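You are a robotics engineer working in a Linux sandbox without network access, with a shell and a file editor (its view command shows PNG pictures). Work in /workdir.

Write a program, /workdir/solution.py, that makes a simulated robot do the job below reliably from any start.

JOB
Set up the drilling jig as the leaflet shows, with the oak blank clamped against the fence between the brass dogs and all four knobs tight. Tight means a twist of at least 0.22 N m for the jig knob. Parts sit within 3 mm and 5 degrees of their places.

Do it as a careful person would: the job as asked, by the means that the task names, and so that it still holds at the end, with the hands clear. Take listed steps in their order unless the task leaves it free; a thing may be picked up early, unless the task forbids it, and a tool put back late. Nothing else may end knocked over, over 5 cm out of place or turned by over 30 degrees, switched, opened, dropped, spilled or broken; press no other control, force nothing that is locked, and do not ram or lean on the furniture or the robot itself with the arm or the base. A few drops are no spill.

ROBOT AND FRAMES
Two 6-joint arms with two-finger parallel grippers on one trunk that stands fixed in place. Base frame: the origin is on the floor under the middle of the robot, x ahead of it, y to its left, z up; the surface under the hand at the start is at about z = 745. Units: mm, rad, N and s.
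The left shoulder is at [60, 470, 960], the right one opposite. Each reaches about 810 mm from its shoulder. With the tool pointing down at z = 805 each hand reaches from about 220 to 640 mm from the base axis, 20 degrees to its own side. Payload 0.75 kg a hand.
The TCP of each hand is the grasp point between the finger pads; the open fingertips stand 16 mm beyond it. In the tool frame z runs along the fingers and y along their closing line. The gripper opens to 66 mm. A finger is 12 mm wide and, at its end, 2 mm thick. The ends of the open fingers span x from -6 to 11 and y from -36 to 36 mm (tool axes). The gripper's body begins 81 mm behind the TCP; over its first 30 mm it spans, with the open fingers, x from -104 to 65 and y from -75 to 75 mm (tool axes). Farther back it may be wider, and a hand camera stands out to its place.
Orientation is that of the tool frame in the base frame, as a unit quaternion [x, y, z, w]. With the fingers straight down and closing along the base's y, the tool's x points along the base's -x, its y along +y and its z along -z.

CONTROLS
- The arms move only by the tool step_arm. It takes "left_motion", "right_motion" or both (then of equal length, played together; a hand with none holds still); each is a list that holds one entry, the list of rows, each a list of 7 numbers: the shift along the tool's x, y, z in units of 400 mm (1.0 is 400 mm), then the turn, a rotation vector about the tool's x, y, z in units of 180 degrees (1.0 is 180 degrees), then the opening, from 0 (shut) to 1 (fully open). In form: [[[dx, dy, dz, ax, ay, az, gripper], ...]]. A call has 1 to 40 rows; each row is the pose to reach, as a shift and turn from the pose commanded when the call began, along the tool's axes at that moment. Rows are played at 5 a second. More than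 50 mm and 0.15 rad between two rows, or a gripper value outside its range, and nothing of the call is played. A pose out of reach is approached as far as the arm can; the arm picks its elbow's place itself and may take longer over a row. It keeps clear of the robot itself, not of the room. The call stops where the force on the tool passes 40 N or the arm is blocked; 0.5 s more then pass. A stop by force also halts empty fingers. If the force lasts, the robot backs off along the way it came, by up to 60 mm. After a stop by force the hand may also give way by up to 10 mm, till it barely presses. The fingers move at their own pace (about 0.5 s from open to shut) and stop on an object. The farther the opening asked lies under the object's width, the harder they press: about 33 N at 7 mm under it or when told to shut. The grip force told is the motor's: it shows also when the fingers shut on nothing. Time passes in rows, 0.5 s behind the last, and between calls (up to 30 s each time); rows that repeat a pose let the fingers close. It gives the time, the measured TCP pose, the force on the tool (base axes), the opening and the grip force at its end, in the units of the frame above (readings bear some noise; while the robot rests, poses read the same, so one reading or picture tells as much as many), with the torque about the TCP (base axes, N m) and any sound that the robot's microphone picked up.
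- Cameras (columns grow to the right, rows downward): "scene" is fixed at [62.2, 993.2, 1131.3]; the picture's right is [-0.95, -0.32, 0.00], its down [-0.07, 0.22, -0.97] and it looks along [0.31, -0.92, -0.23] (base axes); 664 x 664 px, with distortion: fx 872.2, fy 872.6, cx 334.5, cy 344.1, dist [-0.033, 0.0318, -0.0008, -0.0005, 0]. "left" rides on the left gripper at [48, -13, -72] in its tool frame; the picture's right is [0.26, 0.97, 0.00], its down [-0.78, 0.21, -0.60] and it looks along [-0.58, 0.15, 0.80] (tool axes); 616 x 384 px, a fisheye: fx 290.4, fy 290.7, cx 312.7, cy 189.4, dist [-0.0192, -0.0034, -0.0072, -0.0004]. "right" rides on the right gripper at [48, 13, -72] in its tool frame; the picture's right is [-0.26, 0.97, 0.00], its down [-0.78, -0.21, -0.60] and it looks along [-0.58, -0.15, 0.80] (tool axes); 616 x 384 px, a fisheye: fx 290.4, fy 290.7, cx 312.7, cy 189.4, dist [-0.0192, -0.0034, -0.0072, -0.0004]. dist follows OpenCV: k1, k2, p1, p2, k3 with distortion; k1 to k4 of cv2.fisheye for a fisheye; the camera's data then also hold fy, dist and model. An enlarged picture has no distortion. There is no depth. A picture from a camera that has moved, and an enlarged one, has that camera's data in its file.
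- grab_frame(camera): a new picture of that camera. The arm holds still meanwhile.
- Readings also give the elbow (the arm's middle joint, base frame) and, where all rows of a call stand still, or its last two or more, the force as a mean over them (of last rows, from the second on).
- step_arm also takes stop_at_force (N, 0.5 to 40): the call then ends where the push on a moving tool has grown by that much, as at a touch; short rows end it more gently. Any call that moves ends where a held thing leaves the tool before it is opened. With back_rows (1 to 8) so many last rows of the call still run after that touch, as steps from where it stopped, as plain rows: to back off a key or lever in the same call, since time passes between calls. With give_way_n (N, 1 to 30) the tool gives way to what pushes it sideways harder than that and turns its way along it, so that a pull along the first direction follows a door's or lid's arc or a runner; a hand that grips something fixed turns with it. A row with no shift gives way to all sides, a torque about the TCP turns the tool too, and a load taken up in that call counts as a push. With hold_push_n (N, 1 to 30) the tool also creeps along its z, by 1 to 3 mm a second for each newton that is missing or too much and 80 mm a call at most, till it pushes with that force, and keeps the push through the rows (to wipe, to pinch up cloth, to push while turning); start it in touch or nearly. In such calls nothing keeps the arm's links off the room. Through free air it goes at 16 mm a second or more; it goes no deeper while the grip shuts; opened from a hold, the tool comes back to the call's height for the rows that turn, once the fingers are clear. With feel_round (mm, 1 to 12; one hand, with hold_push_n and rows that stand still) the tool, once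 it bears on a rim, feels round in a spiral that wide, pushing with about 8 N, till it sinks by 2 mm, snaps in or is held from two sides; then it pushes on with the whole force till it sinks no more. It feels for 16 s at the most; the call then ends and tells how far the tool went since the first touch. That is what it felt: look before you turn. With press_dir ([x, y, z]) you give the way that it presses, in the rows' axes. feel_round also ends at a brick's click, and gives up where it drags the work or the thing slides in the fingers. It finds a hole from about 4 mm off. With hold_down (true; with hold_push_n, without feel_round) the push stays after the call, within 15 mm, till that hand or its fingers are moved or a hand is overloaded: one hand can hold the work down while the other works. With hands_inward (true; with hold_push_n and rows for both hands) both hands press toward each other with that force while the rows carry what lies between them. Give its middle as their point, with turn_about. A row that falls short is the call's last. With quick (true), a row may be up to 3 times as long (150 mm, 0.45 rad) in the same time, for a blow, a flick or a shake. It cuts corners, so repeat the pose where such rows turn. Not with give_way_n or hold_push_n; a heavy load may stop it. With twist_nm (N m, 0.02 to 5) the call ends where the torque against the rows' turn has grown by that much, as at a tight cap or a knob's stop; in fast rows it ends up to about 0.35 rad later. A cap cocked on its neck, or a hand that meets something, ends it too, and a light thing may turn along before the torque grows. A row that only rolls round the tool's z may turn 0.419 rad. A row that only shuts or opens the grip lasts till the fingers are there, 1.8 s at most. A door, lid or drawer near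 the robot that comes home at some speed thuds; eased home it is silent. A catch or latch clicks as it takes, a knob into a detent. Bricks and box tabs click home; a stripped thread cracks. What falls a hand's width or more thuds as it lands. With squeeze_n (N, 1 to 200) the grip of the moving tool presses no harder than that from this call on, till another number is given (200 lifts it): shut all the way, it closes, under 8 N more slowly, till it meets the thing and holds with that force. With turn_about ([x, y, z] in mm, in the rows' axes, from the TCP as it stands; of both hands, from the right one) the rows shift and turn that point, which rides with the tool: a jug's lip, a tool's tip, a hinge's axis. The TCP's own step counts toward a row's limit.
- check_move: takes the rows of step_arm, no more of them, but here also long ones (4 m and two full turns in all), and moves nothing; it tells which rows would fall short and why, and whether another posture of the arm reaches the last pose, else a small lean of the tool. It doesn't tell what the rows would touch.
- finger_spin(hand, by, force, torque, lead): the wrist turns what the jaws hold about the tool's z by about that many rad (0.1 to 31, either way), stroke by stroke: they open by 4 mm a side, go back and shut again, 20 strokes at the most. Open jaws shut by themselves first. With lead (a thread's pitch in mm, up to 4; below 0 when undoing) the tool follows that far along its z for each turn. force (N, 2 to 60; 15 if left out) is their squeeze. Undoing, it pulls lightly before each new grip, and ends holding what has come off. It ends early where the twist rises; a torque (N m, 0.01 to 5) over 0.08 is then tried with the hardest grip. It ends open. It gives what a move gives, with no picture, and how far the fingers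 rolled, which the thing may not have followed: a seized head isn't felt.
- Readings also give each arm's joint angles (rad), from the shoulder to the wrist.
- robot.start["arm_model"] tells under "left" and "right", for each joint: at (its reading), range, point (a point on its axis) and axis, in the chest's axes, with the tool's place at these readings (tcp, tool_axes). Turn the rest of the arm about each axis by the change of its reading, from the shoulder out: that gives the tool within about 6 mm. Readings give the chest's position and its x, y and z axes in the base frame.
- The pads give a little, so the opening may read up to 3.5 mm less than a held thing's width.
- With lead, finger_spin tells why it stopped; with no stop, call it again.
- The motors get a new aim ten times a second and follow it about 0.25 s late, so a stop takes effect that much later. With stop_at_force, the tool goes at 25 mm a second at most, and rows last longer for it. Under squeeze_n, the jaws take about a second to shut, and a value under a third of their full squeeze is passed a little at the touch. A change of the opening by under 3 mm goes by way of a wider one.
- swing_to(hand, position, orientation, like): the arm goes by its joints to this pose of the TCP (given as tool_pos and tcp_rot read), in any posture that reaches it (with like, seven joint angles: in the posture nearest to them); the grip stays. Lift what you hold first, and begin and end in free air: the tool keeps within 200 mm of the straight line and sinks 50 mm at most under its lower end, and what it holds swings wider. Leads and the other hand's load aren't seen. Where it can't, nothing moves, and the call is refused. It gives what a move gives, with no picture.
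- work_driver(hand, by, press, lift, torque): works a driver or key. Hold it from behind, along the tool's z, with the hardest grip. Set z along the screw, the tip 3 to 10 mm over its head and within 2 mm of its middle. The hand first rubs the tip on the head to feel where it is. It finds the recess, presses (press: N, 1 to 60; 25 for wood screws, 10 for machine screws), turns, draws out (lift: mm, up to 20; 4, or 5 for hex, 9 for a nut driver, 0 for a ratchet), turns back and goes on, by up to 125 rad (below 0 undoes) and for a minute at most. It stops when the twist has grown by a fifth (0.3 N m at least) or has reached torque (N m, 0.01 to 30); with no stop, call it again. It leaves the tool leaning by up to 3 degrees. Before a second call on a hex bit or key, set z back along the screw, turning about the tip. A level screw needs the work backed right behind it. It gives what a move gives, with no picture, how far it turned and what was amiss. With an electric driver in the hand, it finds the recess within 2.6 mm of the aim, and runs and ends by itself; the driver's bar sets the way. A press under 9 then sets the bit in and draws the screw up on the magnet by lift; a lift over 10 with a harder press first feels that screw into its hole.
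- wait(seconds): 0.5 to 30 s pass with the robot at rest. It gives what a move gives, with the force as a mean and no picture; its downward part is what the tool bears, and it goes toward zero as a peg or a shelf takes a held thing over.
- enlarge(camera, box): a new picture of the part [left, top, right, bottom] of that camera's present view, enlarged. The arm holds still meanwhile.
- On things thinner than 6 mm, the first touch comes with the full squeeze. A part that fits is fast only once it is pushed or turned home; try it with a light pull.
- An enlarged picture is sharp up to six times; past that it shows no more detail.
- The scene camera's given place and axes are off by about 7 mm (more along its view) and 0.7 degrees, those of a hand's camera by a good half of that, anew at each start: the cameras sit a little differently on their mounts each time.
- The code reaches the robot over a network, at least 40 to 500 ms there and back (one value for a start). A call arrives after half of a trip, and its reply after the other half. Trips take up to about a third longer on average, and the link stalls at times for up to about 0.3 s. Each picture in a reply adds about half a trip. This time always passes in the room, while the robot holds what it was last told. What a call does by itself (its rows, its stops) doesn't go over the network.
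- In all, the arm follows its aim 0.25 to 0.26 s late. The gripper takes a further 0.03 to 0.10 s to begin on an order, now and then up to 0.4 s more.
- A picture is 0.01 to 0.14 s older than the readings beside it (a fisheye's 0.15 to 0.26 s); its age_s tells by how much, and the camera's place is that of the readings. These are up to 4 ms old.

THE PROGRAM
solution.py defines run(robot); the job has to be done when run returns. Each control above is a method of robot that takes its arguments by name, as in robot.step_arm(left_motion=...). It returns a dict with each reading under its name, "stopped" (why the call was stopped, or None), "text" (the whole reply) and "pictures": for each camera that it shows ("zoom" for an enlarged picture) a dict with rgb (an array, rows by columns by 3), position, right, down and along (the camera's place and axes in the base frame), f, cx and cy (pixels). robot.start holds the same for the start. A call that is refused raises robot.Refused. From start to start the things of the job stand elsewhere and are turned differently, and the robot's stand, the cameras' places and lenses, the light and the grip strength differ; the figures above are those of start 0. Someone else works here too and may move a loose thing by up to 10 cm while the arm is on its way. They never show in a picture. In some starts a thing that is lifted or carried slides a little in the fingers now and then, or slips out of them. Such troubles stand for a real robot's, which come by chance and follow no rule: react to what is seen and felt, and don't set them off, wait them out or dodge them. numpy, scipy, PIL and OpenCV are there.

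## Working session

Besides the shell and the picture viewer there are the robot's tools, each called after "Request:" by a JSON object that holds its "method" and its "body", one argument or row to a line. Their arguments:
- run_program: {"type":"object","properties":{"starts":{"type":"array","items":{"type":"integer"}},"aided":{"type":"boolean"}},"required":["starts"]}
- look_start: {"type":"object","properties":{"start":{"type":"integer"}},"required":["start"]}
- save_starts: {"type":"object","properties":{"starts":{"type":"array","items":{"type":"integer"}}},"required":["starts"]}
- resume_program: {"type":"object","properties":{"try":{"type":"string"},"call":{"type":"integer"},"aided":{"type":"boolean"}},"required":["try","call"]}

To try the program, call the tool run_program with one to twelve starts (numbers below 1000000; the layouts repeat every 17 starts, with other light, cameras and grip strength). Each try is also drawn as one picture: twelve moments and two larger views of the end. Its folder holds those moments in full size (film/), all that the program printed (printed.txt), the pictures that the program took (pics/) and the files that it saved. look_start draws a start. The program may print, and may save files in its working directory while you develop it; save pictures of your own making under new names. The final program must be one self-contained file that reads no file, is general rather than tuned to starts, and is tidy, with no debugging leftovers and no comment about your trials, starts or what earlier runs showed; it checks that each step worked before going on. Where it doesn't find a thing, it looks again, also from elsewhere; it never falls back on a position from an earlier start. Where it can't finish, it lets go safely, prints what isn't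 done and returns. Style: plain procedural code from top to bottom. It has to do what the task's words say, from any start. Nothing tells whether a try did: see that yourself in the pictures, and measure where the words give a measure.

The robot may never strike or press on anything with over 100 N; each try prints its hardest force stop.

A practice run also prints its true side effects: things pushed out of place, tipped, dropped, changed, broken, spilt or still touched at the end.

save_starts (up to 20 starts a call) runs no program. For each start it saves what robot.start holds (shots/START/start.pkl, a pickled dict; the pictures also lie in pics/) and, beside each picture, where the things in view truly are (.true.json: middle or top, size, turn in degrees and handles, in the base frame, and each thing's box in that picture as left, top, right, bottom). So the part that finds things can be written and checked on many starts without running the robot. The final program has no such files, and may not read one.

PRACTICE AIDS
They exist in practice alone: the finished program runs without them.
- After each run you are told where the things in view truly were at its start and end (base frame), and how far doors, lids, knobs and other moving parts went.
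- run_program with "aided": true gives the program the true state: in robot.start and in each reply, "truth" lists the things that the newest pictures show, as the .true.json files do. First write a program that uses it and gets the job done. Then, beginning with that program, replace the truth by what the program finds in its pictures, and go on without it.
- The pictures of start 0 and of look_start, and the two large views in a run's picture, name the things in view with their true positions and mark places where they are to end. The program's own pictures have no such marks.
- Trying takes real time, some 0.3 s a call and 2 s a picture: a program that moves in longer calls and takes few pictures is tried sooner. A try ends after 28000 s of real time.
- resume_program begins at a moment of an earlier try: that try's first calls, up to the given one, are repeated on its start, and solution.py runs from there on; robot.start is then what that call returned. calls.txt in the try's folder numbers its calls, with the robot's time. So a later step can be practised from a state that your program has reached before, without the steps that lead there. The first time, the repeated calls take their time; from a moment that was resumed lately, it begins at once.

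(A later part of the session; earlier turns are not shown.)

```bash
cd /workdir; sed -n 200,420p src/p6.py; cat src/p7.py
```

```text
def move_plate(T):
    """Note the plate's new place, and with it that of all that is on it."""
    WORLD['plate']['pose'] = pose([*T[:2, 3], MAT], rot(heading(T) * Z))
    for part in mounted():
        part['pose'] = WORLD['plate']['pose'] @ part['home']


def in_the_way():
    return things(WORLD['plate']) + [(arm['held']['kind'], held_pose(h)) for h, arm in ARMS.items() if arm['held']]


def measure_plate(view):
    """The plate's pose as this view shows it, or None if it is not where it was. The fence, once on, shows it too."""
    plate, riders = WORLD['plate'], [('fence', part['home']) for part in mounted() if part['kind'] == 'fence']
    found = fit('plate', plate['pose'], [view], (1.3, 1.3, 0.8, 0.2, 0.2, 0.5), (8, 5, 3, 2, 2), in_the_way(), riders=riders)
    WORLD['log'].append(('plate', view, 'plate', found))  # dev
    print('  plate', gap(plate['pose'], found['pose']) * [1, 1, 1, 57, 57, 57], 'match %.2f good %d' % (found['match'], found['good']), np.sqrt(np.diag(found['covariance']))[:3])  # dev
    if found['match'] < 0.5:
        return None
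    move_plate(found['pose'])
    return found['pose']


def overview(h):
    """Measure the whole plate, and the fence on it, from farther away; returns the view."""
    plate = WORLD['plate']
    for yaw in (0.0, 0.6, -0.6):
        centre = apply(plate['pose'], [0, 0, 30])
        view = inspect(h, centre, 250 + 100 * abs(yaw), yaw) or views_of([centre], 300, yaw)[0]
        found = fit('plate', plate['pose'], [view], (5, 5, 1, 0.25, 0.25, 2), (12, 8, 5, 3, 2, 2), in_the_way())
        WORLD['log'].append(('over', view, 'plate', found))  # dev
        print('  overview', gap(plate['pose'], found['pose']) * [1, 1, 1, 57, 57, 57], 'match %.2f good %d' % (found['match'], found['good']))  # dev
        found = found if found['match'] > 0.65 else search_plate(view)
        if found:
            break
    else:
        raise GaveUp('the plate is not to be seen')
    move_plate(found['pose'])
    for part in mounted():
        if part['kind'] == 'fence':
            fence = fit('fence', found['pose'] @ part['home'], [view], (1, 1, 0.2, 0.1, 0.1, 0.5), (5, 3, 2, 2), things(part, plate))
            print('  fence', gap(part['home'], inv(found['pose']) @ fence['pose']) * [1, 1, 1, 57, 57, 57], 'match %.2f' % fence['match'])  # dev
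            part['home'] = inv(found['pose']) @ fence['pose']
    return view


def set_down(h, spot, lands):
    """Lower the held part to a pose from which it comes to rest as lands, and let it go."""
    part = ARMS[h]['held']
    travel(h, shifted(spot @ inv(part['grip']), 25 * Z))
    if holding(h):
        measure_grip(h, look(h))
        T = spot @ inv(part['grip'])
        poise(h, T, part['grip'][:3, 3], 6, 5.0)
        dab(h, T, part['grip'][:3, 3], 0.005)
    print('  set down', spot[:3, 3], gap(spot, held_pose(h)) * [1, 1, 1, 57, 57, 57])  # dev
    let_go(h, 8.0)
    if part['pose'] is not None:
        part['pose'] = pose([*part['pose'][:2, 3], lands[2, 3]], lands[:3, :3])


# ---------------------------------------------------------------- putting parts in

# free: where the part is let go, from its home; stages: how far above that it meets an edge,
# and how widely it is stirred and turned there to find its way in
FITS = {
    'insert': dict(free=(0, 0, 9), stages=[(9, 1.2, 0.012)]),
    'fence': dict(free=(0, 0, 0), stages=[(49, 1.0, 0.008)]),
    'blank': dict(free=(-20, 0, 8), stages=[(12, 1.2, 0.01)]),
    'arm': dict(free=(0, 0, 0), stages=[(27, 1.3, 0), (9, 0, 0.035)]),
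    'dog': dict(free=(0, 0, 0), stages=[(18, 1.3, 0)]),
    'post': dict(free=(0, 0, 0), stages=[(18, 1.3, 0)]),
    'washer': dict(free=(0, 0, 4.5), stages=[(8.5, 1.2, 0)]),
    'knob': dict(free=(0, 0, 11), stages=[(0, 1.2, 0)]),
}


def height_over(h, seat):
    """How high the held part's underside is over its seat; of the fence, the higher end counts."""
    ends = [[-120, 0, 0], [120, 0, 0]] if ARMS[h]['held']['kind'] == 'fence' else [[0, 0, 0]]
    return apply(held_pose(h), ends)[:, 2].max() - seat[2, 3]


def has_sunk(h, seat, level, enough):
    """Whether the pressed part has passed the edge at that level; in doubt it is pressed on from where it is."""
    if level - enough < height_over(h, seat) < level - 1.8:
        shoulder(h, 0.01)
    return height_over(h, seat) < level - enough


def find_way_in(h, seat_of, level, radius, turn, enough=4.0):
    """Dab the part onto its seat, and then all round it, until it sinks in by enough."""
    part, seat = ARMS[h]['held'], seat_of(False)
    for attempt in range(12):
        if attempt:
            shoulder(h, -0.015, 3.0)
        if attempt % 2 == 1 and holding(h):
            seat = seat_of(True)
        wide, phase = np.sqrt(max(attempt - 1, 0)) * 0.6, 2.4 * attempt
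        aim = seat @ pose(wide * radius * rot(phase * Z) @ X, rot(wide * turn * np.sin(1.7 * phase) * Z))
        T, foot = shifted(aim @ inv(part['grip']), level * Z), part['grip'][:3, 3]
        if not holding(h) or joints_for(h, T) is None:
            return False
        line_up(h, T, foot, 0.5, turn / 2 or 0.03)
        before = miss_below(h, T, foot)[0]  # dev
        r = dab(h, T, foot)
        if height_over(h, seat) > level - 0.3:
            r = dab(h, T, foot, 0.016)
        print('  dab', attempt, 'aim', gap(seat, aim)[[0, 1, 5]] * [1, 1, 57], 'poised', -before[[0, 1, 3, 4, 5]] * [1, 1, 57, 57, 57], 'landed', (gap(seat, held_pose(h)) - level * np.r_[Z, 0, 0, 0]) * [1, 1, 1, 57, 57, 57], 'F', r[h + '_ft_force'][2])  # dev
        if has_sunk(h, seat, level, enough):
            return True
        r = stir(h, T, foot, radius, turn, phase)
        print('    stirred', (gap(seat, held_pose(h)) - level * np.r_[Z, 0, 0, 0]) * [1, 1, 1, 57, 57, 57], 'F', r[h + '_ft_force'][2])  # dev
        if has_sunk(h, seat, level, enough):
            return True
    return False


def sink(h, seat, level):
    """Lower the part, which has found its way in, step by step to a height over its seat; stir it where it sticks."""
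    part, stuck = ARMS[h]['held'], 0
    while stuck < 3 and holding(h):
        now, before = held_pose(h), height_over(h, seat)
        height = max(level - 1.5 * (level == 0), before - 10)
        T = pose([*(now[:2, 3] + seat[:2, 3]) / 2, seat[2, 3] + height], seat[:3, :3]) @ inv(part['grip'])
        move_to(h, T, 3.5, free=False)
        print('  sink', (gap(seat, held_pose(h)) - level * np.r_[Z, 0, 0, 0]) * [1, 1, 1, 57, 57, 57], 'F', WORLD['robot'].log[-1]['r'][h + '_ft_force'])  # dev
        if height_over(h, seat) < level + 2.5:
            break
        if height_over(h, seat) > before - 3:
            stuck += 1
            stir(h, true_pose(h), part['grip'][:3, 3], 0.8, 0, stuck)


def seat_finder(plan):
    """A function that gives the pose at which the part is to be let go, if asked from a new picture."""
    h, relative, plates = plan['hand'], inv(WORLD['plate']['pose']) @ plan['target'], [WORLD['plate']['pose']]

    def seat_of(anew):
        if anew:
            view = look(h)
            measure_grip(h, view)
            found = measure_plate(view)
            WORLD['plate']['astray'] = found is None
            plates.append(WORLD['plate']['pose'] if found is None else found)
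        return plates[-1] @ relative
    return seat_of


def approach(plan, seat_of):
    """Carry the part over its place, measure both and come down close."""
    h, part = plan['hand'], plan['part']
    level, relative = FITS[part['kind']]['stages'][0][0], inv(WORLD['plate']['pose']) @ plan['target']
    for attempt in range(2):
        if attempt:
            overview(h)
        if not travel(h, shifted(WORLD['plate']['pose'] @ relative @ inv(part['grip']), (level + 22) * Z)) or not holding(h):
            return False
        seat = seat_of(True)
        if not WORLD['plate']['astray']:
            break
    poise(h, shifted(seat @ inv(part['grip']), level * Z), part['grip'][:3, 3], 6, 3.5)
    return holding(h)


def put_in(plan):
    """Bring the held part to its seat; says whether it is there, ready to be let go."""
    h, kind, seat_of = plan['hand'], plan['part']['kind'], seat_finder(plan)
    stages = FITS[kind]['stages']
    if not approach(plan, seat_of):
        return False
    if kind == 'knob':
        return start_thread(h, seat_of)
    for k, stage in enumerate(stages):
        if not find_way_in(h, seat_of, *stage):
            return False
        sink(h, seat_of(False), stages[k + 1][0] + 6 if k + 1 < len(stages) else 0)
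    return True


# shifts (x, z) and turns from a place, from which fits begin when a part is checked there
CHECKS = {'insert': [(0, 0, 0)], 'washer': [(0, 0, 0), (0, 2.5, 0)],
          'knob': list(product([0], (0, -2.5, 2.5), (0, 0.35, -0.35))),
          'blank': list(product((0, -4, -8), (0, 4), (0, 0.06, -0.06)))}


def see_at(part, place, view):
    """Fit a part near a place on the plate; the result's pose is in the plate's frame.
    In its pocket the insert shows as an inlay, outlined all round by a dark gap."""
    kind, plate = part['kind'].replace('insert', 'inlay'), measure_plate(view)
    plate = WORLD['plate']['pose'] if plate is None else plate
    play = {'blank': 4.0, 'knob': 1.5}.get(kind, 0.6)
    fits = [fit(kind, plate @ shifted(place, [dx, 0, dz]) @ spin(turn), [view], (play, play, 3, 2, 2, 20 if kind == 'knob' else 2),
                (8, 5, 3, 2, 2), things(part), plate) for dx, dz, turn in CHECKS.get(part['kind'], [(0, dz, 0) for dz in (0, 4, 8, 13, 19)])]
    found = max(fits, key=lambda f: f['match'] * min(f['good'], 25))
    fill = 1.0 if kind == 'washer' else filled(kind, found['pose'], [view], things(part))
    WORLD['log'].append(('home', view, kind, found))  # dev
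    print('  home', gap(place, inv(plate) @ found['pose']) * [1, 1, 1, 57, 57, 57], 'match %.2f good %d fill %.2f' % (found['match'], found['good'], fill))  # dev
    sight = view['camera'][:3, 3] - apply(found['pose'], 40 * Z)
    steep = kind in ('dog', 'post') and length(sight[:2]) < 0.33 * sight[2]
    sure = belief(kind, found['match'], fill) > 0.52 and found['good'] > 10 and not steep
    return dict(found, pose=inv(plate) @ found['pose'], world=found['pose'], sure=sure)


def check_at(h, part, place):
    """The fit of a part near a place on the plate, from here or else from other sides; None if it is not there."""
    found = see_at(part, place, look(h))
    for yaw in (0.0, 0.7, -0.7):
        if not found['sure']:
            for view in views_of([apply(WORLD['plate']['pose'], place[:3, 3] + 15 * Z)], 170, yaw, 15 if not yaw else 5):
                found = see_at(part, place, view)
    return found if found['sure'] else None


# ---------------------------------------------------------------- pushing with the fingertips

PRESS_POINTS = {'insert': [(0, 0, 18), (12, 12, 18), (-12, -12, 18), (-12, 12, 18), (12, -12, 18)], 'fence': [(-95, 0, 36), (95, 0, 36)],
                'arm': [(-24, 0, 14)], 'dog': [(0, 0, 40)], 'post': [(0, 0, 45)]}


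def fingertip_plan(maps, places):
    """The cost, the hand, and its pose about its shut fingertips, that reaches all these places most easily."""
    options = [(max(strain(h, shifted(G, place)) for place in places) + (abs(tilt) / 18) ** 1.5, h, G)
               for h, yaw, tilt in product(ARMS, range(0, 360, 15), TILTS) for G in [grasp_at(0, yaw * DEG, tilt * DEG, 0, 0)]]
    best = (np.inf, None, None)
    for cost, h, G in sorted(options, key=lambda option: option[0]):
        if cost < best[0]:
            best = min(best, (cost + max(crowding(maps, shifted(G, place), 0) for place in places), h, G), key=lambda option: option[0])
    return best


def press(part, top, proud):
    """Press a point of a part down by proud, and on with a few newtons; returns the hand used."""
    _, h, G = fingertip_plan(clearance_maps(things(part)), [top + 3 * Z])
    if h is None:
        raise GaveUp('no hand can press it home')
    T, tip = shifted(G, top), inv(G)[:3, 3]
    if travel(h, shifted(T, 25 * Z), 0):
        poise(h, T, tip, 6, 5.0)
        line_up(h, T, tip, 1.0, 0.1)
        r = dab(h, T, tip, 0.017 + min(proud, 10) / 500)
        print('  pressed', h, 'proud %.1f' % proud, gap(T, true_pose(h))[:3], r[h + '_ft_force'])  # dev
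        withdraw(h)
    return h


def rear_of(part, way, level):
    """The point at this level behind a part's middle from which it is pushed along the way."""
    middle = middle_of(part['kind'], part['pose'])
    return np.r_[middle[:2], level] + way * ((apply(part['pose'], part_points(part['kind'])) - middle) @ way).min()


def shove(part, way, level, distance):
    """Push a part along the way with the shut fingertips at this level; returns the hand used."""
    rear = rear_of(part, way, level)
    _, h, G = fingertip_plan(clearance_maps(things(part)), [rear - 12 * way, rear + distance * way])
    if h is None:
        raise GaveUp('no hand can push it')
    tips = apply(G, fingers(0))
    bulge = (tips[tips[:, 2] < apply(part['pose'], part_points(part['kind']))[:, 2].max() - level] @ way).max()
    start = shifted(G, rear - (7 + bulge) * way)
    if travel(h, shifted(start, 35 * Z), 0):
        poise(h, start, inv(G)[:3, 3], 5, 6.0)
        dab(h, start, inv(G)[:3, 3], 0.0)
        move_to(h, shifted(G, rear + (distance - bulge) * way - 1.5 * Z), 3.0, free=False)
        print('  pushed', h, 'tilt %.0f' % np.degrees(np.arccos(-G[2, 2])), 'by %.1f' % distance, apply(true_pose(h) @ inv(G), bulge * way) - rear, WORLD['robot'].log[-1]['r'][h + '_ft_force'])  # dev
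        move_to(h, shifted(true_pose(h), 3 * Z - 9 * way), 5.0, free=False)
        move_to(h, shifted(true_pose(h), 60 * Z), 13.0)
        set_fingers(h, FULL_OPENING)
    return h


def nudge(part):
    """Push a part that is hard to grasp to where there is more room; says whether that was possible."""
    kind, maps, options = part['kind'], clearance_maps(things(part)), []
    points = apply(part['pose'], part_points(kind))
    long_axis = part['pose'][:3, 2 if kind in ('dog', 'post') and abs(part['pose'][2, 2]) < 0.5 else 0]
    for turn, distance in product(np.arange(0, 360, 90 if np.ptp(points[:, :2], axis=0).max() > 45 else 45), (20, 35)):
        way = rot((np.arctan2(long_axis[1], long_axis[0]) + turn * DEG) * Z) @ X
        rear = rear_of(part, way, 0.0)
        level = max(1 - headroom(maps[10], np.array([rear - 10 * way, rear])), points[:, 2].min() + 2.5)
        if level < points[:, 2].max() - 1 and all(headroom(maps[1], points + s * way) > -2.5 for s in range(5, distance + 6, 5)):
            holds = holds_at(kind, shifted(part['pose'], distance * way), maps)
            cost = min((GRASPS[kind][k]['cost'] + cost for (_, k), (cost, _) in holds.items()), default=np.inf)
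            cost += distance / 30 + fingertip_plan(maps, [rear + level * Z + s * way for s in (-12, distance)])[0]
            options.append((cost, way, level, distance))
    cost, *push = min(options, key=lambda option: option[0], default=(np.inf,))
    part['nudged'] += 1
    print('nudge', kind, cost, push)  # dev
    if cost < np.inf:
        shove(part, *push)
        lose(part, shifted(part['pose'], push[0] * push[2]))
    return cost < np.inf


# ---------------------------------------------------------------- knobs

PITCH, LOBE = 1.25, np.pi / 3
KNOB_OPENING, KNOB_SQUEEZE, KNOB_TWIST = 58.0, 14.0, 0.42
FREE_RUN = 33.5


def arc(h, K, G, start, end):
    """Joint targets that turn the hand, at G on a knob, round the knob's axis in K."""
    count = int(abs(end - start) / (0.39 if G[2, 2] < -0.99999999 else 0.135)) + 1
    targets = [joints_near(h, K @ spin(start + (end - start) * (k + 1) / count) @ G) for k in range(count)]
    return [q for q in targets if q is not None] or [ARMS[h]['q']]


def start_thread(h, seat_of):
    """Set the knob on its stud and turn it a little; it has caught the thread when it cannot be lifted."""
    part = ARMS[h]['held']
    for attempt in range(3):
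        if attempt:
            shoulder(h, -0.015, 3.0)
            poise(h, seat_of(True) @ inv(part['grip']), part['grip'][:3, 3], 10, 15.0)
        if not find_way_in(h, seat_of, 0, 1.2, 0, 3.0):
            return False
        seat, K, G = seat_of(False), shifted(held_pose(h), -5 * Z), inv(part['grip'])
        for k in range(3):
            drive(h, arc(h, K, G, -FIRST_TURN * k / 3, -FIRST_TURN * (k + 1) / 3), 40.0, free=False)
        low = height_over(h, seat)
        print('  turned', gap(seat, held_pose(h)) * [1, 1, 1, 57, 57, 57], WORLD['robot'].log[-1]['r'][h + '_ft_force'])  # dev
        shoulder(h, -0.014)
        print('  pulled', gap(seat, held_pose(h)) * [1, 1, 1, 57, 57, 57], WORLD['robot'].log[-1]['r'][h + '_ft_force'])  # dev
        if holding(h) and height_over(h, seat) < min(low + 3, 0):
            return True
    return False


def stroke_plan(part):
    """The hand and grasp that turn a knob farthest at a time, and the knob's headings between which they can."""
    maps, options = clearance_maps(things(part)), []
    K, step = pose(part['pose'][:3, 3]), 5 * DEG
    for h, grasp in product(ARMS, GRASPS['knob']):
        poses = [K @ spin(k * step) @ grasp['pose'] for k in range(72)]
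        joints = [joints_for(h, T, 0.05) if grasp['exact'] and strain(h, T) < np.inf else None for T in poses]
        free = [q is not None and q[2] > 0.62 and crowding(maps, shifted(T, -7 * Z), KNOB_OPENING) < 2 for q, T in zip(joints, poses)]
        run = 0
        for k in range(1, 144):
            here, before = k % 72, (k - 1) % 72
            run = run + 1 if free[here] and free[before] and np.abs(joints[here] - joints[before]).max() < 0.3 else 0
            if run * step > LOBE / 2:
                options.append((4.5 / (run * step) + 0.4 * grasp['cost'], h, grasp['pose'], (k - run) * step, k * step))
    if not options:
        raise GaveUp('no hand can turn the knob')
    return min(options, key=lambda option: option[0])[1:]


def take_knob(h, K, G, start, end, squeeze):
    """Open the fingers, carry them round the knob from one heading to another and shut them on it."""
    arm, targets = ARMS[h], arc(h, K, G, start, end)
    commands = lead(h, arm['q'], targets, np.inf)[0]
    send(h, [arm['q'] + arm['lag'][:, 0]] * 2 * (arm['opening'] == 0) + commands, KNOB_OPENING)
    for _ in range(3):
        if length(gap(true_pose(h), K @ spin(end) @ G)[:3]) > 3:
            drive(h, targets[-1:], 4.0)
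    set_fingers(h, 0, 4, squeeze_n=squeeze)


def turn_knob(h, K, G, start, end, **options):
    """Turn the held knob; returns the heading reached and the twist that the knob withstands there."""
    arm = ARMS[h]
    commands = lead(h, arm['q'], arc(h, K, G, start, end), np.inf)[0]
    reply = send(h, commands + commands[-1:], **options)
    middle, along = (start + end) / 2, true_pose(h)[:3, 2]
    reached = middle + wrap(heading(true_pose(h) @ inv(G)) - middle)
    print('  stroke %.0f of %.0f' % (np.degrees(start - reached), np.degrees(start - end)), gap(K @ spin(reached), true_pose(h) @ inv(G))[:3], 'w', arm['width'], 'tq %.2f' % (np.dot(reply[h + '_torque'], along) / along[2]), 'F', reply[h + '_ft_force'])  # dev
    return reached, np.dot(reply[h + '_torque'], along) / along[2]


def inch_knob(h, K, G, angle, end):
    """Turn the held knob in small steps until it withstands enough twist or its lobes part the fingers."""
    narrowest, felt = ARMS[h]['width'], 0.0
    while angle > end + 0.03 and felt < KNOB_TWIST and 31 < ARMS[h]['width'] < narrowest + 3:
        goal = max(angle - (0.17 if felt < 0.22 else 0.08), end)
        angle, felt = goal, turn_knob(h, K, G, angle, goal)[1]
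        narrowest = min(narrowest, ARMS[h]['width'])
    return angle, felt


def see_knob(h, part):
    """The knob's place and heading as seen from between the open fingers, or None."""
    found = see_at(part, part['home'], look(h))
    if not found['sure']:
        return None
    part['home'] = pose([*part['home'][:2, 3], found['pose'][2, 3]], rot(heading(found['pose']) * Z))
    move_plate(WORLD['plate']['pose'])
    return pose(found['world'][:3, 3]), heading(found['world'])


def tighten(part, home):
    """Screw a started knob down: in long strokes while it surely runs free, then in small steps, so that the
    twist never grows enough to drag the plate. It is tight when it sits on its seat and withstands enough twist."""
    h, G, low, high = stroke_plan(part)
    print('tighten', h, 'tilt %.0f window %.0f' % (np.degrees(np.arccos(-G[2, 2])), np.degrees(high - low)), 'call', WORLD['robot'].n)  # dev
    K, angle = pose(part['pose'][:3, 3]), high
    if not travel(h, shifted(K @ spin(angle) @ G, 35 * Z), KNOB_OPENING):
        return False
    seen, tight, turned, squeeze = see_knob(h, part), False, 0.0, KNOB_SQUEEZE
    if seen:
        move_to(h, seen[0] @ spin(angle) @ G, 7.0)
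    while seen and not tight and turned < 55:
        K, phase = seen
        part['free'] = min(part['free'], (part['home'][2, 3] - home[2, 3]) / PITCH * 2 * np.pi - 1.5)
        if part['free'] > 0.7:
            for _ in range(2 if high - low > 4 else 4):
                take_knob(h, K, G, angle, high, KNOB_SQUEEZE)
                angle, felt = turn_knob(h, K, G, high, max(low, high - part['free']), twist_nm=0.25)
                step = max(high - angle, 0.3)
                K, turned = shifted(K, -step / (2 * np.pi) * PITCH * Z), turned + step
                part['free'] = (part['free'] - step) * (felt < 0.3)
                if part['free'] <= 0.7 or step < high - low - 0.3:
                    break
            felt = 0.0
        else:
            start = high - (high - phase) % LOBE if (high - phase) % LOBE < high - low - 0.2 else high
            take_knob(h, K, G, angle, start, squeeze)
            angle, felt = inch_knob(h, K, G, start, low)
            turned += max(start - angle, 1.0)
            squeeze = min(squeeze + 4 * (angle > low + 0.03), 26)
        set_fingers(h, KNOB_OPENING, 2)
        seen = see_knob(h, part)
        tight = bool(seen) and part['home'][2, 3] - home[2, 3] < 2 and felt >= KNOB_TWIST
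        print('   above %.1f' % (part['home'][2, 3] - home[2, 3]), seen and 'slip %.0f' % np.degrees(wrap(seen[1] - angle, LOBE)), 'turned %.1f free %.1f' % (turned, part['free']), 'TIGHT' * int(tight))  # dev
    set_fingers(h, KNOB_OPENING, 1, squeeze_n=200)
    withdraw(h)
    overview(h)
    return tight
```

```bash
cd /workdir; cat src/p8.py src/devtail.py src/exphead.py src/build.sh src/mk.sh; cat dev/e3.py
```

```text
# ---------------------------------------------------------------- the job

# the leaflet's steps in order: part, its name and its home, from its place (mm) and heading (degrees) on the plate
STEPS = [(kind, f'{side} {name}'.strip(), pose((x, sign * y, z), rot(yaw * DEG * Z)))
         for kind, name, (x, y, z), yaw in [('insert', 'square insert', (29, 0, 12), 0), ('fence', 'fence', (70, 0, 30), 90),
                                            ('washer', 'fence washer', (70, 120, 66), 0), ('knob', 'fence knob', (70, 120, 68), 0),
                                            ('dog', 'brass dog', (30, 90.2, 12), 0), ('blank', 'oak blank', (31, 0, 30), 90),
                                            ('post', 'heel post', (-70, 55, 12), 0), ('arm', 'clamp arm', (-22, 55, 48), 0),
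                                            ('washer', 'clamp washer', (-22, 55, 62), 0), ('knob', 'clamp knob', (-22, 55, 64), 0)]
         for side, sign in ([('left', 1), ('right', -1)] if y else [('', 0)])]


def find_plate(views):
    """Find the plate in the first pictures, or else from other places high over the table."""
    places = [('right', -250, 0.2), ('right', -60, 0.3), ('right', -450, 0.2), ('left', 100, 0.3), ('left', 300, 0.2)]
    while views or places:
        if not views:
            h, y, tilt = places.pop(0)
            travel(h, hand_pose([360, y, 1000], 0, tilt))
            views.append(look(h))
        view = views.pop(0)
        found = search_plate(view)
        if found:
            WORLD['plate']['pose'] = found['pose']
            add_sighting(view, found)
            solve_errors()
            return view['hand']
    raise GaveUp('the plate is not to be seen')


def get_bearings(robot):
    """Find the plate, calibrate both arms on it and find the loose parts."""
    WORLD.update(plate=new_part('plate'), mat=np.array([[200.0, -800], [750, 800]]), refuted=[])
    PARTS.extend(new_part(kind) for kind, count in STOCK.items() for _ in range(count))
    views = [make_view(h, robot.start['pictures'][h]) for h in ('right', 'left')]
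    for h, arm in ARMS.items():
        resync(h, arm['command'])
    first = find_plate(views)
    WORLD['mat'] = WORLD['plate']['pose'][:2, 3] + [-50, 0] + np.array([-MAT_HALF, MAT_HALF])
    close = [view for h in sorted(ARMS, key=lambda h: h != first) for view in calibrate(h, 9)]
    views = first_survey()
    for view in close + views:
        aim_view(view)
    for h in ARMS:
        learn_tint(h, [view for view in close + views if view['hand'] == h])
    measure_mat(views)
    bounds = WORLD['mat'] + [[-90], [90]]
    if not locate(STOCK, views, bounds, 0.6):
        views += second_survey()
        locate(STOCK, views, bounds, 0.53)
    add_strips()
    WORLD['log'] += [('survey', view, 'plate', WORLD['plate'].copy()) for view in close + views]  # dev


def next_plan(kind, home):
    """The best plan to bring a loose part of a kind to a home, or None. Parts on that home's side come first."""
    plate = WORLD['plate']['pose']
    goal = plate @ shifted(home, FITS[kind]['free'])
    best, plans = np.inf, [None]
    for aside, part in sorted(((abs(p['pose'][1, 3] - plate[1, 3] - 2.5 * home[1, 3]) / 250, p) for p in loose(kind)), key=lambda option: option[0]):
        if aside + EASY / 2 < best:
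            plan = plan_for(part, goal)
            if plan['cost'] + aside < best:
                best = plan['cost'] + aside
                plans.append(plan)
    return plans[-1]


def put_back(h):
    """Lift the held part clear and return it to where it was taken from."""
    part = ARMS[h]['held']
    move_to(h, shifted(true_pose(h), 40 * Z), 6.0, free=False)
    if holding(h):
        set_down(h, part['last'], part['last'])
    else:
        lose(part, held_pose(h))


def mount(part, home, found):
    """Note that a part is at its home; a knob keeps its height and heading on the thread."""
    knob = part['kind'] == 'knob'
    part.update(home=pose([*home[:2, 3], found[2, 3]], rot(heading(found) * Z)) if knob else home, free=FREE_RUN)
    move_plate(WORLD['plate']['pose'])


def settle(h, part, home):
    """Check a part that lies at or near its home, and push or press it the rest of the way; says whether it is home."""
    kind, place = part['kind'], inv(WORLD['plate']['pose']) @ part['pose']
    home = min(variants(kind, home), key=lambda V: length(gap(V, place)[3:]))
    place = shifted(home, [place[0, 3] - home[0, 3], 0, 0] if kind == 'blank' else 7.5 * Z * (kind == 'knob'))
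    for attempt in range(6):
        found = check_at(h, part, place)
        if found is None:
            lose(part, part['pose'])
            return False
        plate, T = WORLD['plate']['pose'], found['pose']
        if kind == 'insert':
            T = shifted(home, 8 * Z * (found['match'] < 0.9))
        part['pose'], miss = plate @ T, gap(home, T)
        if kind == 'blank':
            short = 80 * abs(miss[5]) - miss[0]
            if short < 1.6 + 0.3 * attempt or miss[2] > 3 or attempt == 5:
                break
            h, place = shove(part, plate[:3, 0], MAT + 38, short + 5 + 2 * attempt), home
        elif kind in PRESS_POINTS:
            points = np.array(PRESS_POINTS[kind])
            proud = (apply(T, points) - apply(home, points))[:, 2]
            k = attempt % 5 if kind == 'insert' else proud.argmax()
            if (proud[k] < 1.6 + 0.4 * attempt and (attempt or kind != 'insert')) or length(miss[:2]) > 5 or attempt == 5:
                break
            h = press(part, apply(part['pose'], points[k]), proud[k])
        else:
            break
    if length(miss[:2]) > 3 or miss[2] > {'knob': 12, 'washer': 5}.get(kind, 3):
        return False
    mount(part, home, T)
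    return True


def lies_near(part, home):
    """Whether a loose part lies where a push or a press may bring it home."""
    kind, place = part['kind'], inv(WORLD['plate']['pose']) @ part['pose']
    miss = min((gap(V, place) for V in variants(kind, home)), key=lambda d: length(d[3:]))
    if kind == 'blank':
        return -26 < miss[0] < 3 and abs(miss[1]) < 2.5 and length(miss[3:]) < 0.15
    return kind != 'knob' and length(miss[:2]) < 4 and length(miss[3:]) < 0.2


def stage(plan):
    """Carry a part to the place from which it is to be taken anew."""
    if pick(plan):
        set_down(plan['hand'], plan['target'], plan['lands'])
        plan['part']['staged'] += 1
        plan['part']['failed'].remove(plan['key'])


def install(kind, home):
    """Bring one part of a kind to its home on the plate, trying again whenever a step fails; returns the part."""
    for attempt in range(14):
        for part in missing(kind):
            if 'last' in part:
                look_for(kind, part.pop('last'))
        for part in loose(kind):
            if lies_near(part, home) and attempt % 2 and settle(busy_hand(), part, home):
                return part
        plan = next_plan(kind, home)
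        if plan is None and missing(kind) and look_for(kind):
            continue
        awkward = loose(kind) if plan is None else [plan['part']] * int(plan['cost'] > 9 + 4 * plan['part']['nudged'] and len(plan['part']['failed']) > 1)
        if any(nudge(part) for part in awkward):
            continue
        if plan is None:
            raise GaveUp('it is not to be seen, or no hand can take it to its place')
        h, part = plan['hand'], plan['part']
        print('==', kind, home[:3, 3], h, 'cost %.1f' % plan['cost'], 'staged' * ('lands' in plan), 'call', WORLD['robot'].n, WORLD['robot'].log[-1]['r'].get('time_s'))  # dev
        if 'lands' in plan:
            stage(plan)
        elif pick(plan) and not put_in(plan):
            put_back(h)
        elif ARMS[h]['held']:
            let_go(h)
            if part['pose'] is not None and settle(h, part, home):
                return part
    raise GaveUp('it did not go in')


def fetch_early():
    """Move the parts that the growing jig would shield to places where they stay within reach."""
    homes = [(kind, WORLD['plate']['pose'] @ home) for kind, _, home in STEPS]
    for kind in ('dog', 'blank', 'post', 'arm', 'knob'):
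        last = max(k for k, step in enumerate(STEPS) if step[0] == kind)
        for part in loose(kind):
            later = clearance_maps(things(part) + homes[:last])
            sources, shielded = (holds_at(kind, part['pose'], maps) for maps in (clearance_maps(things(part)), later))
            ease = [min((GRASPS[kind][k]['cost'] + cost for (_, k), (cost, _) in holds.items()), default=np.inf) for holds in (sources, shielded)]
            print('  early', kind, part['pose'][:3, 3], ease)  # dev
            if ease[1] > max(ease[0] + 1.5, EASY):
                plan = staging_plan(part, sources, seats(kind, homes[last][1], later), later)
                if plan['cost'] < np.inf:
                    stage(plan)


def do_step(kind, home):
    """Put a part in; a knob is also screwed tight, and put on anew if it has come off."""
    if kind == 'knob' and not any(part['kind'] == 'knob' and part['home'][0, 3] < 0 for part in mounted()):
        for blank in [part for part in mounted() if part['kind'] == 'blank']:
            views_of([blank['pose'][:3, 3]], 200)
            if not settle(busy_hand(), blank, blank['home']):
                raise GaveUp('the blank has left its place')
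    part = None
    for _ in range(5):
        part = part or install(kind, home)
        if kind == 'fence':
            overview(busy_hand())
        if kind != 'knob' or tighten(part, home):
            return
        if check_at(busy_hand(), part, part['home']) is None:
            lose(part, part['pose'])
            part = None
    raise GaveUp('it did not come tight')


def run(robot):
    begin(robot)
    WORLD['log'] = Log()  # dev
    steps = list(STEPS)
    try:
        get_bearings(robot)
        fetch_early()
        while steps:
            keep_state(len(STEPS) - len(steps))  # dev
            do_step(steps[0][0], steps[0][2])
            steps.pop(0)
        print('The jig is set up.')
    except (GaveUp, robot.Refused) as reason:
        print(f'Stopped at the {steps[0][1]}: {reason}. Not done: {", ".join(step[1] for step in steps)}.')
    for h, arm in ARMS.items():
        if arm['held']:
            put_back(h)
        park(h)


import contextlib, pickle, time, traceback
np.set_printoptions(suppress=True, linewidth=220, precision=1)
class Budget(Exception): pass
class Proxy:
    def __init__(s,robot,n=0): s.r=robot; s.start=robot.start; s.Refused=robot.Refused; s.n=n; s.log=[]; s.limit=n+200
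    def __getattr__(s,name):
        f=getattr(s.r,name)
        def g(**kw):
            if s.n>s.limit: s.limit+=60; raise Budget()
            t=time.time(); before={h:a['command'].copy() for h,a in ARMS.items()}; r=f(**kw); s.n+=1
            s.log.append(dict(before=before,kw=kw,n=s.n,name=name,dt=time.time()-t,rows=len((kw.get('left_motion') or kw.get('right_motion') or [[]])[0]),r={k:v for k,v in r.items() if k!='pictures'}) if name!='grab_frame' else dict(s.log[-1] if s.log else dict(r={}),n=s.n,name=name,rows=0,before=before,dt=time.time()-t))
            odd=' | '.join(l for l in r['text'].split('\n') if not l.startswith(('left','right','chest','time','stops so far'))) if name=='step_arm' else ''
            if r.get('stopped') or odd: print('#',s.n,'STOPPED' if r.get('stopped') else 'NOTE',r.get('stopped'),odd[:200])
            return r
        return g
def keep_state(k):
    W={a:b for a,b in WORLD.items() if a not in('robot','log')}; pickle.dump((WORLD['robot'].n,W,ARMS,PARTS),open(f'state{k}.pkl','wb')); dump()
def dump():
    pickle.dump(list(WORLD.get('log',[])),open('views.pkl','wb')); pickle.dump(WORLD['robot'].log,open('calls.pkl','wb'))
class Log(list):
    def append(s,e):
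        t,v,k,f=e
        if 'packed' not in v: v['packed']=dict(v,rgb=cv2.imencode('.jpg',v['rgb'],[cv2.IMWRITE_JPEG_QUALITY,97,cv2.IMWRITE_JPEG_SAMPLING_FACTOR,cv2.IMWRITE_JPEG_SAMPLING_FACTOR_444])[1],clear=np.packbits(v['clear']),open=np.packbits(v['open']),call=WORLD['robot'].n) if 'rgb' in v else {}
        list.append(s,(t,v['packed'],k,dict(f,others=things())))
    def __iadd__(s,L):
        for e in L: s.append(e)
        return s
job=run
import os
START=int(os.getcwd().split('start')[-1]) if 'start' in os.getcwd() else -1
SKIP={}; BUDGET=220; FAILS=[]; MAXFAIL=2
real_step=do_step
def do_step(kind,home):
    k=[i for i,s in enumerate(STEPS) if s[0]==kind and length(home[:3,3]-s[2][:3,3])<1][0]; rb=WORLD['robot']
    if k in SKIP.get(START,()): return
    rb.limit=rb.n+BUDGET+200*(kind=='knob')
    try: real_step(kind,home)
    except (Budget,GaveUp) as e:
        print('STEP FAILED',k,kind,repr(e)); FAILS.append(k); rb.limit=rb.n+80
        if len(FAILS)>=MAXFAIL: raise GaveUp('dev abort')
        for h,arm in ARMS.items():
            if arm['held']: put_back(h)
            elif not arm['parked']: set_fingers(h,max(arm['width'],arm['opening'])+10,squeeze_n=200); withdraw(h)
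    rb.limit=rb.n+80
def run(robot):
    t0=time.time(); rb=Proxy(robot)
    with open('out.txt','w',buffering=1) as f, contextlib.redirect_stdout(f):
        try: job(rb)
        except Exception: traceback.print_exc(file=f)
        dump(); print('fails',FAILS,'calls',rb.n,'real %d'%(time.time()-t0))
    print(''.join(open('out.txt').readlines()[-2:])[:300])

def load_state(path):
    n,W,A,P=pickle.load(open(path,'rb')); rb=WORLD['robot']; WORLD.update(W); ARMS.clear(); ARMS.update(A); PARTS[:]=P; rb.n=n; WORLD['log']=Log(); note(rb.start)
def of(kind): return [p for p in PARTS if p['kind']==kind]
def extra(r): return ' | '.join(l for l in r['text'].split('\n') if not l.startswith(('left','right','chest','time')))
def step_home(k): return STEPS[k][0],STEPS[k][2]
def truth_near(h,name,T,tag):
    r=WORLD['robot'].grab_frame(camera=h); v=make_view(h,r['pictures'][h]); L=r['truth']; L=L if isinstance(L,list) else L.get('things',L)
    pl=[t for t in L if 'plate' in t['name']]
    c=[t for t in L if name in t['name']]
    if c:
        t=min(c,key=lambda t:length(np.array(t['centre'])-T)); print('TRUTH',tag,'mine',T,'true',t['centre'],t['foot_top_z'],'tilt',t['tilt'],'diff',np.array(t['centre'])-T,'plate',pl and pl[0]['centre'],WORLD['plate']['pose'][:3,3],'tool',true_pose(h)[:3,3])
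    else: print('TRUTH',tag,'not seen')
    WORLD['log'].append((tag,v,'plate',WORLD['plate'].copy())); return v
def job(robot):
    WORLD.clear(); WORLD['robot']=robot; body(robot)
#!/bin/bash
cd /workdir/src; cat p[0-9].py > /workdir/dev/core.py; cat p[0-9].py devtail.py > /workdir/dev/full.py
#!/bin/bash
cd /workdir; src/build.sh; cat dev/full.py src/exphead.py dev/$1 > solution.py
MODE=dict(keep=False,robust=False,local=0.0,loops=4,wide=3.5)
old_learn=learn_lag
def learn_lag(h, way, travelled):
    arm=ARMS[h]
    if not MODE['robust']: old_learn(h,way,travelled)
    else:
        moved=np.flatnonzero(way)
        if len(moved):
            slack=np.array([0,-.5,1,0,-.5,0])*1.2/(303*np.sin((arm['q'][2]-BEND)/2))
            H=np.hstack([np.eye(6),np.diag(way)])[moved]
            big=np.array([0,1,1,0,0,0])
            P=arm['P']+np.diag(np.r_[0.0002+(0.0006+0.003*big)*travelled,0.0001+0.0007*big*travelled]**2)
            R=(np.eye(6)*0.003**2+np.outer(slack,slack))[np.ix_(moved,moved)]
            K=P@H.T@np.linalg.inv(H@P@H.T+R); x=arm['lag'].T.ravel()
            x=x+K@((arm['command']-arm['q'])[moved]-H@x); arm['P']=P-K@H@P
            arm['lag']=np.c_[x[:6],np.clip(x[6:],0.0015,0.03)]
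    e=arm['command']-arm['q']-arm['lag'][:,0]; b=arm['lag'][:,1]
    arm['bias']=np.where(way!=0,e-way*b,np.clip(arm['bias'],e-b,e+b))
def lead(h, start, targets, pace):
    arm=ARMS[h]; commands, way = [], np.zeros(6); first=start; still=np.ones(6,bool)
    for q in targets:
        way = np.where(np.abs(q - start) > 0.0005, np.sign(q - start), 0); still&=way==0
        d = gap(chain(h, start), chain(h, q))
        count = int(max(length(d[:3]), length(d[3:]) * 260, np.abs(q - start).max() * 130) / pace) + 1
        ahead = arm['lag'][:, 0] + way * arm['lag'][:, 1]+MODE['local']*arm['bias']*(np.abs(q-first).max()<0.15)
        if MODE['keep']: ahead=np.where(still,arm['command']-first,ahead)
        commands += [start + (q - start) * (k + 1) / count + ahead for k in range(count)]
        start = q
    return commands, way
def line_up(h, T, point, within, turn_within=0.02):
    for _ in range(MODE['loops']):
        miss, fall = miss_below(h, T, point)
        if length(miss[:2]) > MODE['wide'] or length(miss[3:5]) > 0.03 or fall < 0.003:
            poise(h, T, point, 12, 4.0)
            poise(h, T, point, 6, 2.0)
        elif length(miss[:2]) > within or abs(miss[5]) > turn_within:
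            drive(h, [ARMS[h]['q'] + wrist_step(h, point, miss)], 1.0)
        else:
            break
def body(rb):
    begin(rb); WORLD['log']=Log(); rb.limit=9999; h='right'; arm=ARMS[h]
    WORLD.update(plate=new_part('plate'), mat=np.array([[200.0, -800], [750, 800]]))
    for hh,a in ARMS.items(): resync(hh,a['command']); a['bias']=np.zeros(6); a['P']=np.diag([.003,.008,.005,.002,.002,.002,.002,.004,.003,.001,.001,.002])**2
    park('left'); lag0=arm['lag'].copy(); point=np.array([0,0,30.])
    modes=[dict(keep=False,robust=False,local=0.0),dict(keep=False,robust=True,local=0.0),dict(keep=True,robust=True,local=0.0),dict(keep=True,robust=True,local=0.6),dict(keep=False,robust=True,local=0.6)]
    res=[]
    for m,mode in enumerate(modes):
        MODE.update(mode); R=np.random.default_rng(START)
        for trial in range(12):
            drive(h,[joints_for(h,hand_pose([R.uniform(330,430),R.uniform(-450,-100),930],0,0))],44)
            want=[0.6,0.7,0.85,1.2][trial%4]; b=R.uniform(0,0.7); tilt=R.uniform(0,0.3); yaw=b+R.uniform(-.7,.7)
            T=min((hand_pose([60+r*np.cos(b),-470+r*np.sin(b),880],yaw,tilt) for r in range(400,700,2)),key=lambda T:abs((joints_for(h,T) if joints_for(h,T) is not None else np.ones(6)*9)[2]-want))
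            drive(h,[joints_near(h,shifted(T,22*Z))],44,rest=2); n=rb.n
            poise(h,T,point,6,3.5); m0=miss_below(h,T,point); line_up(h,T,point,0.5,0.03); m1=miss_below(h,T,point); n=rb.n-n
            dab(h,T,point,0.0); m2=apply(true_pose(h),point)-apply(T,point)
            res.append((m,want,n,length(m0[0][:2]),m0[1]*550,length(m1[0][:2]),m1[1]*550,length(m2[:2]),m2[2],length(gap(T,true_pose(h))[3:5])*57))
        print(m,np.round(arm['lag'].T*1000).tolist())
    pickle.dump(np.array(res),open('res.pkl','wb'))
```

```bash
cd /workdir; cat dev/c.sh; cat dev/ed.py; grep -n "== fence" -A32 runs/024_start25/out.txt | cut -c1-190 | head -50; echo; grep -n "== insert" -A45 runs/024_start20/out.txt | cut -c1-170 | head -60
```

```text
#!/bin/bash
grep -v -E "NOTE None stops so far" | sed 's/\[ */[/g; s/  */ /g' | cut -c1-${1:-160}
def sub(path, old, new, count=1):
    s=open(path).read()
    assert s.count(old)>=1, (path, old[:70])
    assert count!=1 or s.count(old)==1, ('many', path, old[:70])
    open(path,'w').write(s.replace(old,new))
def between(path, start, end, new):
    s=open(path).read(); a=s.index(start); b=s.index(end,a+1) if end else len(s)
    open(path,'w').write(s[:a]+new+s[b:])
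43:== fence [70.  0. 30.] right cost 1.1  call 91 164.3
44-pick fence right tilt 8 [ 372.9 -216.6  756.1] [-0.  -0.2 -0.2] match 0.96 seen 0.62 fill 0.98
45-  miss [-1.8 -0.7 -0.1] [-1.7 -0.1  0.3] width 27.6
46-  grip [ 0.5 -0.  -1.1  0.   0.1 -0.2] match 0.99 good 73 [1.4 0.5 0.2 0.8 0.2 0. ]
47-  plate [-0.   0.1  0.3  0.  -0.  -0.2] match 0.91 good 94 [0.2 0.2 0.4]
48-  dab 0 aim [0. 0. 0.] poised [ 3.   0.   0.3 -0.1  0.1] landed [ 8.9  2.3  3.1  0.7 -1.3  0. ] F 4.1
49-    stirred [ 4.3  1.8  2.7  0.4  0.2 -0. ] F 6.7
50-  grip [ 1.9  0.1  2.1 -0.1  0.4  0.7] match 0.99 good 74 [1.2 0.5 0.2 0.7 0.1 0. ]
51-  plate [ 0.1 -0.3  0.4  0.  -0.1  0. ] match 0.89 good 100 [0.2 0.2 0.3]
52-  dab 1 aim [0. 0. 0.] poised [ 2.9  0.9 -0.1  0.8 -0.2] landed [ 8.3  2.8  0.3  0.3 -0.3 -0.2] F 6.1
53-    stirred [ 3.8  1.2  0.1 -0.1  1.  -0.1] F 2.4
54-  dab 2 aim [0.6 0.1 0.3] poised [ 4.3  1.4  0.2 -0.3  0. ] landed [10.5  3.7  0.4  0.6 -1.3  0.2] F 5.8
55-    stirred [ 4.3  1.1  0.5 -0.   0.6 -0.1] F 7.9
56-  grip [ 0.3  0.1 -0.1 -0.1 -0.1  0.3] match 0.95 good 71 [1.1 0.5 0.2 0.8 0.2 0. ]
57-  plate [ 0.2  0.4  0.3  0.  -0.1 -0. ] match 0.95 good 102 [0.1 0.2 0.3]
58-  dab 3 aim [-0.7  0.5 -0.1] poised [ 0.2 -1.  -0.2  0.2 -0.1] landed [-0.7 -1.6 -5.7 -0.5  0.3 -0.2] F -0.2
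59-  sink [ 0.1 -0.8 37.8  0.   0.   0. ] F [8.6, 3.7, -1.5]
60-  sink [ 0.1 -1.  32.4 -0.   0.   0.1] F [-11.6, -5.7, 4.0]
61-  sink [ 0.3 -1.  32.2  0.2 -0.1  0.1] F [1.5, -2.3, 14.2]
62-  sink [ 0.2 -0.9 32.2  0.3 -0.   0.1] F [-3.4, -1.8, 10.4]
63-  sink [ 0.3 -1.  32.1  0.2 -0.1  0.1] F [0.1, -0.5, 12.4]
64-  plate [-0.2 -0.3  0.4  0.  -0.   0. ] match 0.92 good 127 [0.1 0.2 0.3]
65-  home [ 0.4 -0.  24.5  0.1  5.7 -0.1] match 0.78 good 66 fill 1.00
66-  pressed right proud 24.5 [3.4 1.3 7.9] [-5.4, -5.2, 18.7]
67-  plate [-0.   0.3  0.   0.  -0.   0.1] match 1.00 good 2 [1.3 0.7 0.8]
68-  home [ 0.  -0.2  1.   0.3 -2.   0.2] match 0.40 good 30 fill 0.79
69-  plate [-0.2 -0.2 -0.   0.1 -0.   0.1] match 1.00 good 112 [0.1 0.1 0.1]
70-  home [ 0.4  0.2  4.3  0.3 -6.3  0.2] match 0.57 good 97 fill 0.75
71-# 172 STOPPED stopped in row 23 (right hand): the force on the tool passed its limit at 40 N (the readings are from after the stop); the commanded pose is now the measured one stops so fa
72-  pressed right proud 4.5 [ 5.5 -1.4 -4. ] [1.2, 1.4, 0.4]
73-# 174 NOTE None stops so far: 1, the hardest at 40 N
74-# 175 NOTE None stops so far: 1, the hardest at 40 N
75-  plate [ 0.   0.1  0.1 -0.  -0.  -0. ] match 1.00 good 25 [0.2 0.3 0.4]

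31:== insert [29.  0. 12.] right cost 1.5  call 67 121.5
32-pick insert right tilt 15 [437.9  27.1 755.5] [ 0.5  1.3 -1.9] match 1.00 seen 1.00 fill 1.00
33-  miss [-2.8 -2.1 -4.2] [-4.3 -4.  -5.8] width 48.9
34-  grip [-0.1  0.3  1.   0.5 -3.   0.1] match 0.91 good 74 [0.2 0.1 0.2 0.4 0.3 0.2]
35-  plate [ 0.  -0.   0.1  0.1 -0.   0. ] match 0.93 good 161 [0.1 0.1 0.1]
36-  dab 0 aim [0. 0. 0.] poised [-1.6 -0.2 -0.   0.2 -0.1] landed [-2.7  0.2 -3.4  0.1  0.5 -0.2] F 1.8
37-  sink [-0.8  0.1 -1.1  0.2 -0.1 -0.1] F [2.5, 0.9, 2.4]
38-  plate [-0.   0.1  0.3  0.1 -0.   0. ] match 0.97 good 144 [0.1 0.1 0.1]
39-  home [-0.4  0.1  0.5 -1.6  0.3 -1.2] match 0.53 good 36 fill 1.00
40-  pressed right proud 8.0 [ 3.8  0.6 -0.9] [-1.2, -0.7, 14.2]
41-  plate [-0.  -0.1  0.   0.1  0.  -0. ] match 0.88 good 129 [0.1 0.1 0.1]
42-  home [-0.2 -0.1  0.6  1.   0.   0.4] match 0.76 good 39 fill 1.00
43-  pressed right proud 8.0 [ 1.2  0.6 -5.1] [-3.5, -3.2, 10.2]
44-  plate [-0.2  0.3 -0.1  0.1 -0.   0. ] match 0.86 good 129 [0.1 0.1 0.1]
45-  home [-0.3 -0.   1.1  0.5  0.1  0.2] match 0.67 good 34 fill 1.00
46-  pressed right proud 8.0 [5.9 1.6 3.6] [-1.0, -2.0, 16.3]
47-  plate [ 0.1 -0.   0.2  0.1  0.  -0. ] match 0.91 good 134 [0.1 0.1 0.1]
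48-  home [-0.1 -0.2  0.2  0.6 -0.   0.3] match 0.76 good 39 fill 1.00
49-  pressed right proud 8.0 [6.3 2.5 3.4] [-1.3, -2.4, 17.1]
50-  plate [ 0.1 -0.1  0.1  0.1  0.  -0. ] match 0.85 good 139 [0.1 0.2 0.1]
51-  home [-0.2 -0.1  0.4  0.5 -0.1  0.4] match 0.63 good 32 fill 1.00
52-  pressed right proud 8.0 [ 1.4  0.5 -4.9] [-3.6, -1.4, 9.6]
53-  plate [-0.3  0.2  0.2  0.1  0.   0.1] match 0.87 good 129 [0.1 0.1 0.1]
54-  home [-0.1 -0.1  0.5  0.6  0.   0.1] match 0.76 good 39 fill 1.00
55-  plate [-0.   0.1  0.2  0.1  0.  -0. ] match 0.96 good 130 [0.1 0.1 0.1]
56-  home [-0.1 -0.1  0.6  0.6  0.   0.2] match 0.76 good 39 fill 1.00
57-  pressed right proud 8.0 [ 4.3  1.6 -0.6] [-2.9, -3.4, 13.3]
58-  plate [ 0.2 -0.1  0.   0.1  0.  -0. ] match 0.96 good 136 [0.1 0.1 0.1]
59-  home [-0.2 -0.1  0.7  1.2 -0.1  0.6] match 0.76 good 39 fill 1.00
60-  pressed right proud 8.0 [ 0.4 -0.6 -4.1] [-2.9, -2.8, 11.9]
61-  plate [-0.  -0.1  0.2  0.1 -0.  -0. ] match 0.94 good 131 [0.1 0.1 0.1]
62-  home [-0.3 -0.   0.9  1.2  0.3  0.5] match 0.65 good 33 fill 1.00
63-  pressed right proud 8.0 [3.9 1.8 4.5] [-2.9, -2.4, 19.2]
64-  plate [ 0.   0.2 -0.   0.1 -0.  -0. ] match 0.91 good 147 [0.1 0.1 0.1]
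65-  home [-0.1 -0.2  0.3  0.7 -0.2  0.3] match 0.76 good 39 fill 1.00
66-  pressed right proud 8.0 [6.  1.1 3.9] [4.5, 2.0, 16.3]
67-  plate [-0.1 -0.1  0.1  0.  -0.   0. ] match 0.88 good 140 [0.1 0.2 0.1]
68-  home [-0.6 -0.1  1.3  0.2 -0.2  0.1] match 0.73 good 37 fill 1.00
69-  pressed right proud 8.0 [ 0.7  1.2 -4. ] [-4.0, -2.5, 11.1]
70-  plate [ 0.1  0.2  0.1  0.1 -0.   0. ] match 0.96 good 130 [0.1 0.1 0.1]
71-  home [-0.1 -0.1  0.6  0.5 -0.1  0.1] match 0.76 good 39 fill 1.00
72-nudge insert inf []
73-STEP FAILED 0 insert GaveUp('it is not to be seen, or no hand can take it to its place')
74-== fence [70.  0. 30.] right cost 0.3  call 169 326.4
75-pick fence right tilt 1 [ 321.2 -169.1  756.1] [-0.4 -0.3 -0.3] match 1.00 seen 0.62 fill 1.00
76-  miss [-1.3 -2.  -0.7] [-1.1 -2.  -0.8] width 27.4
```

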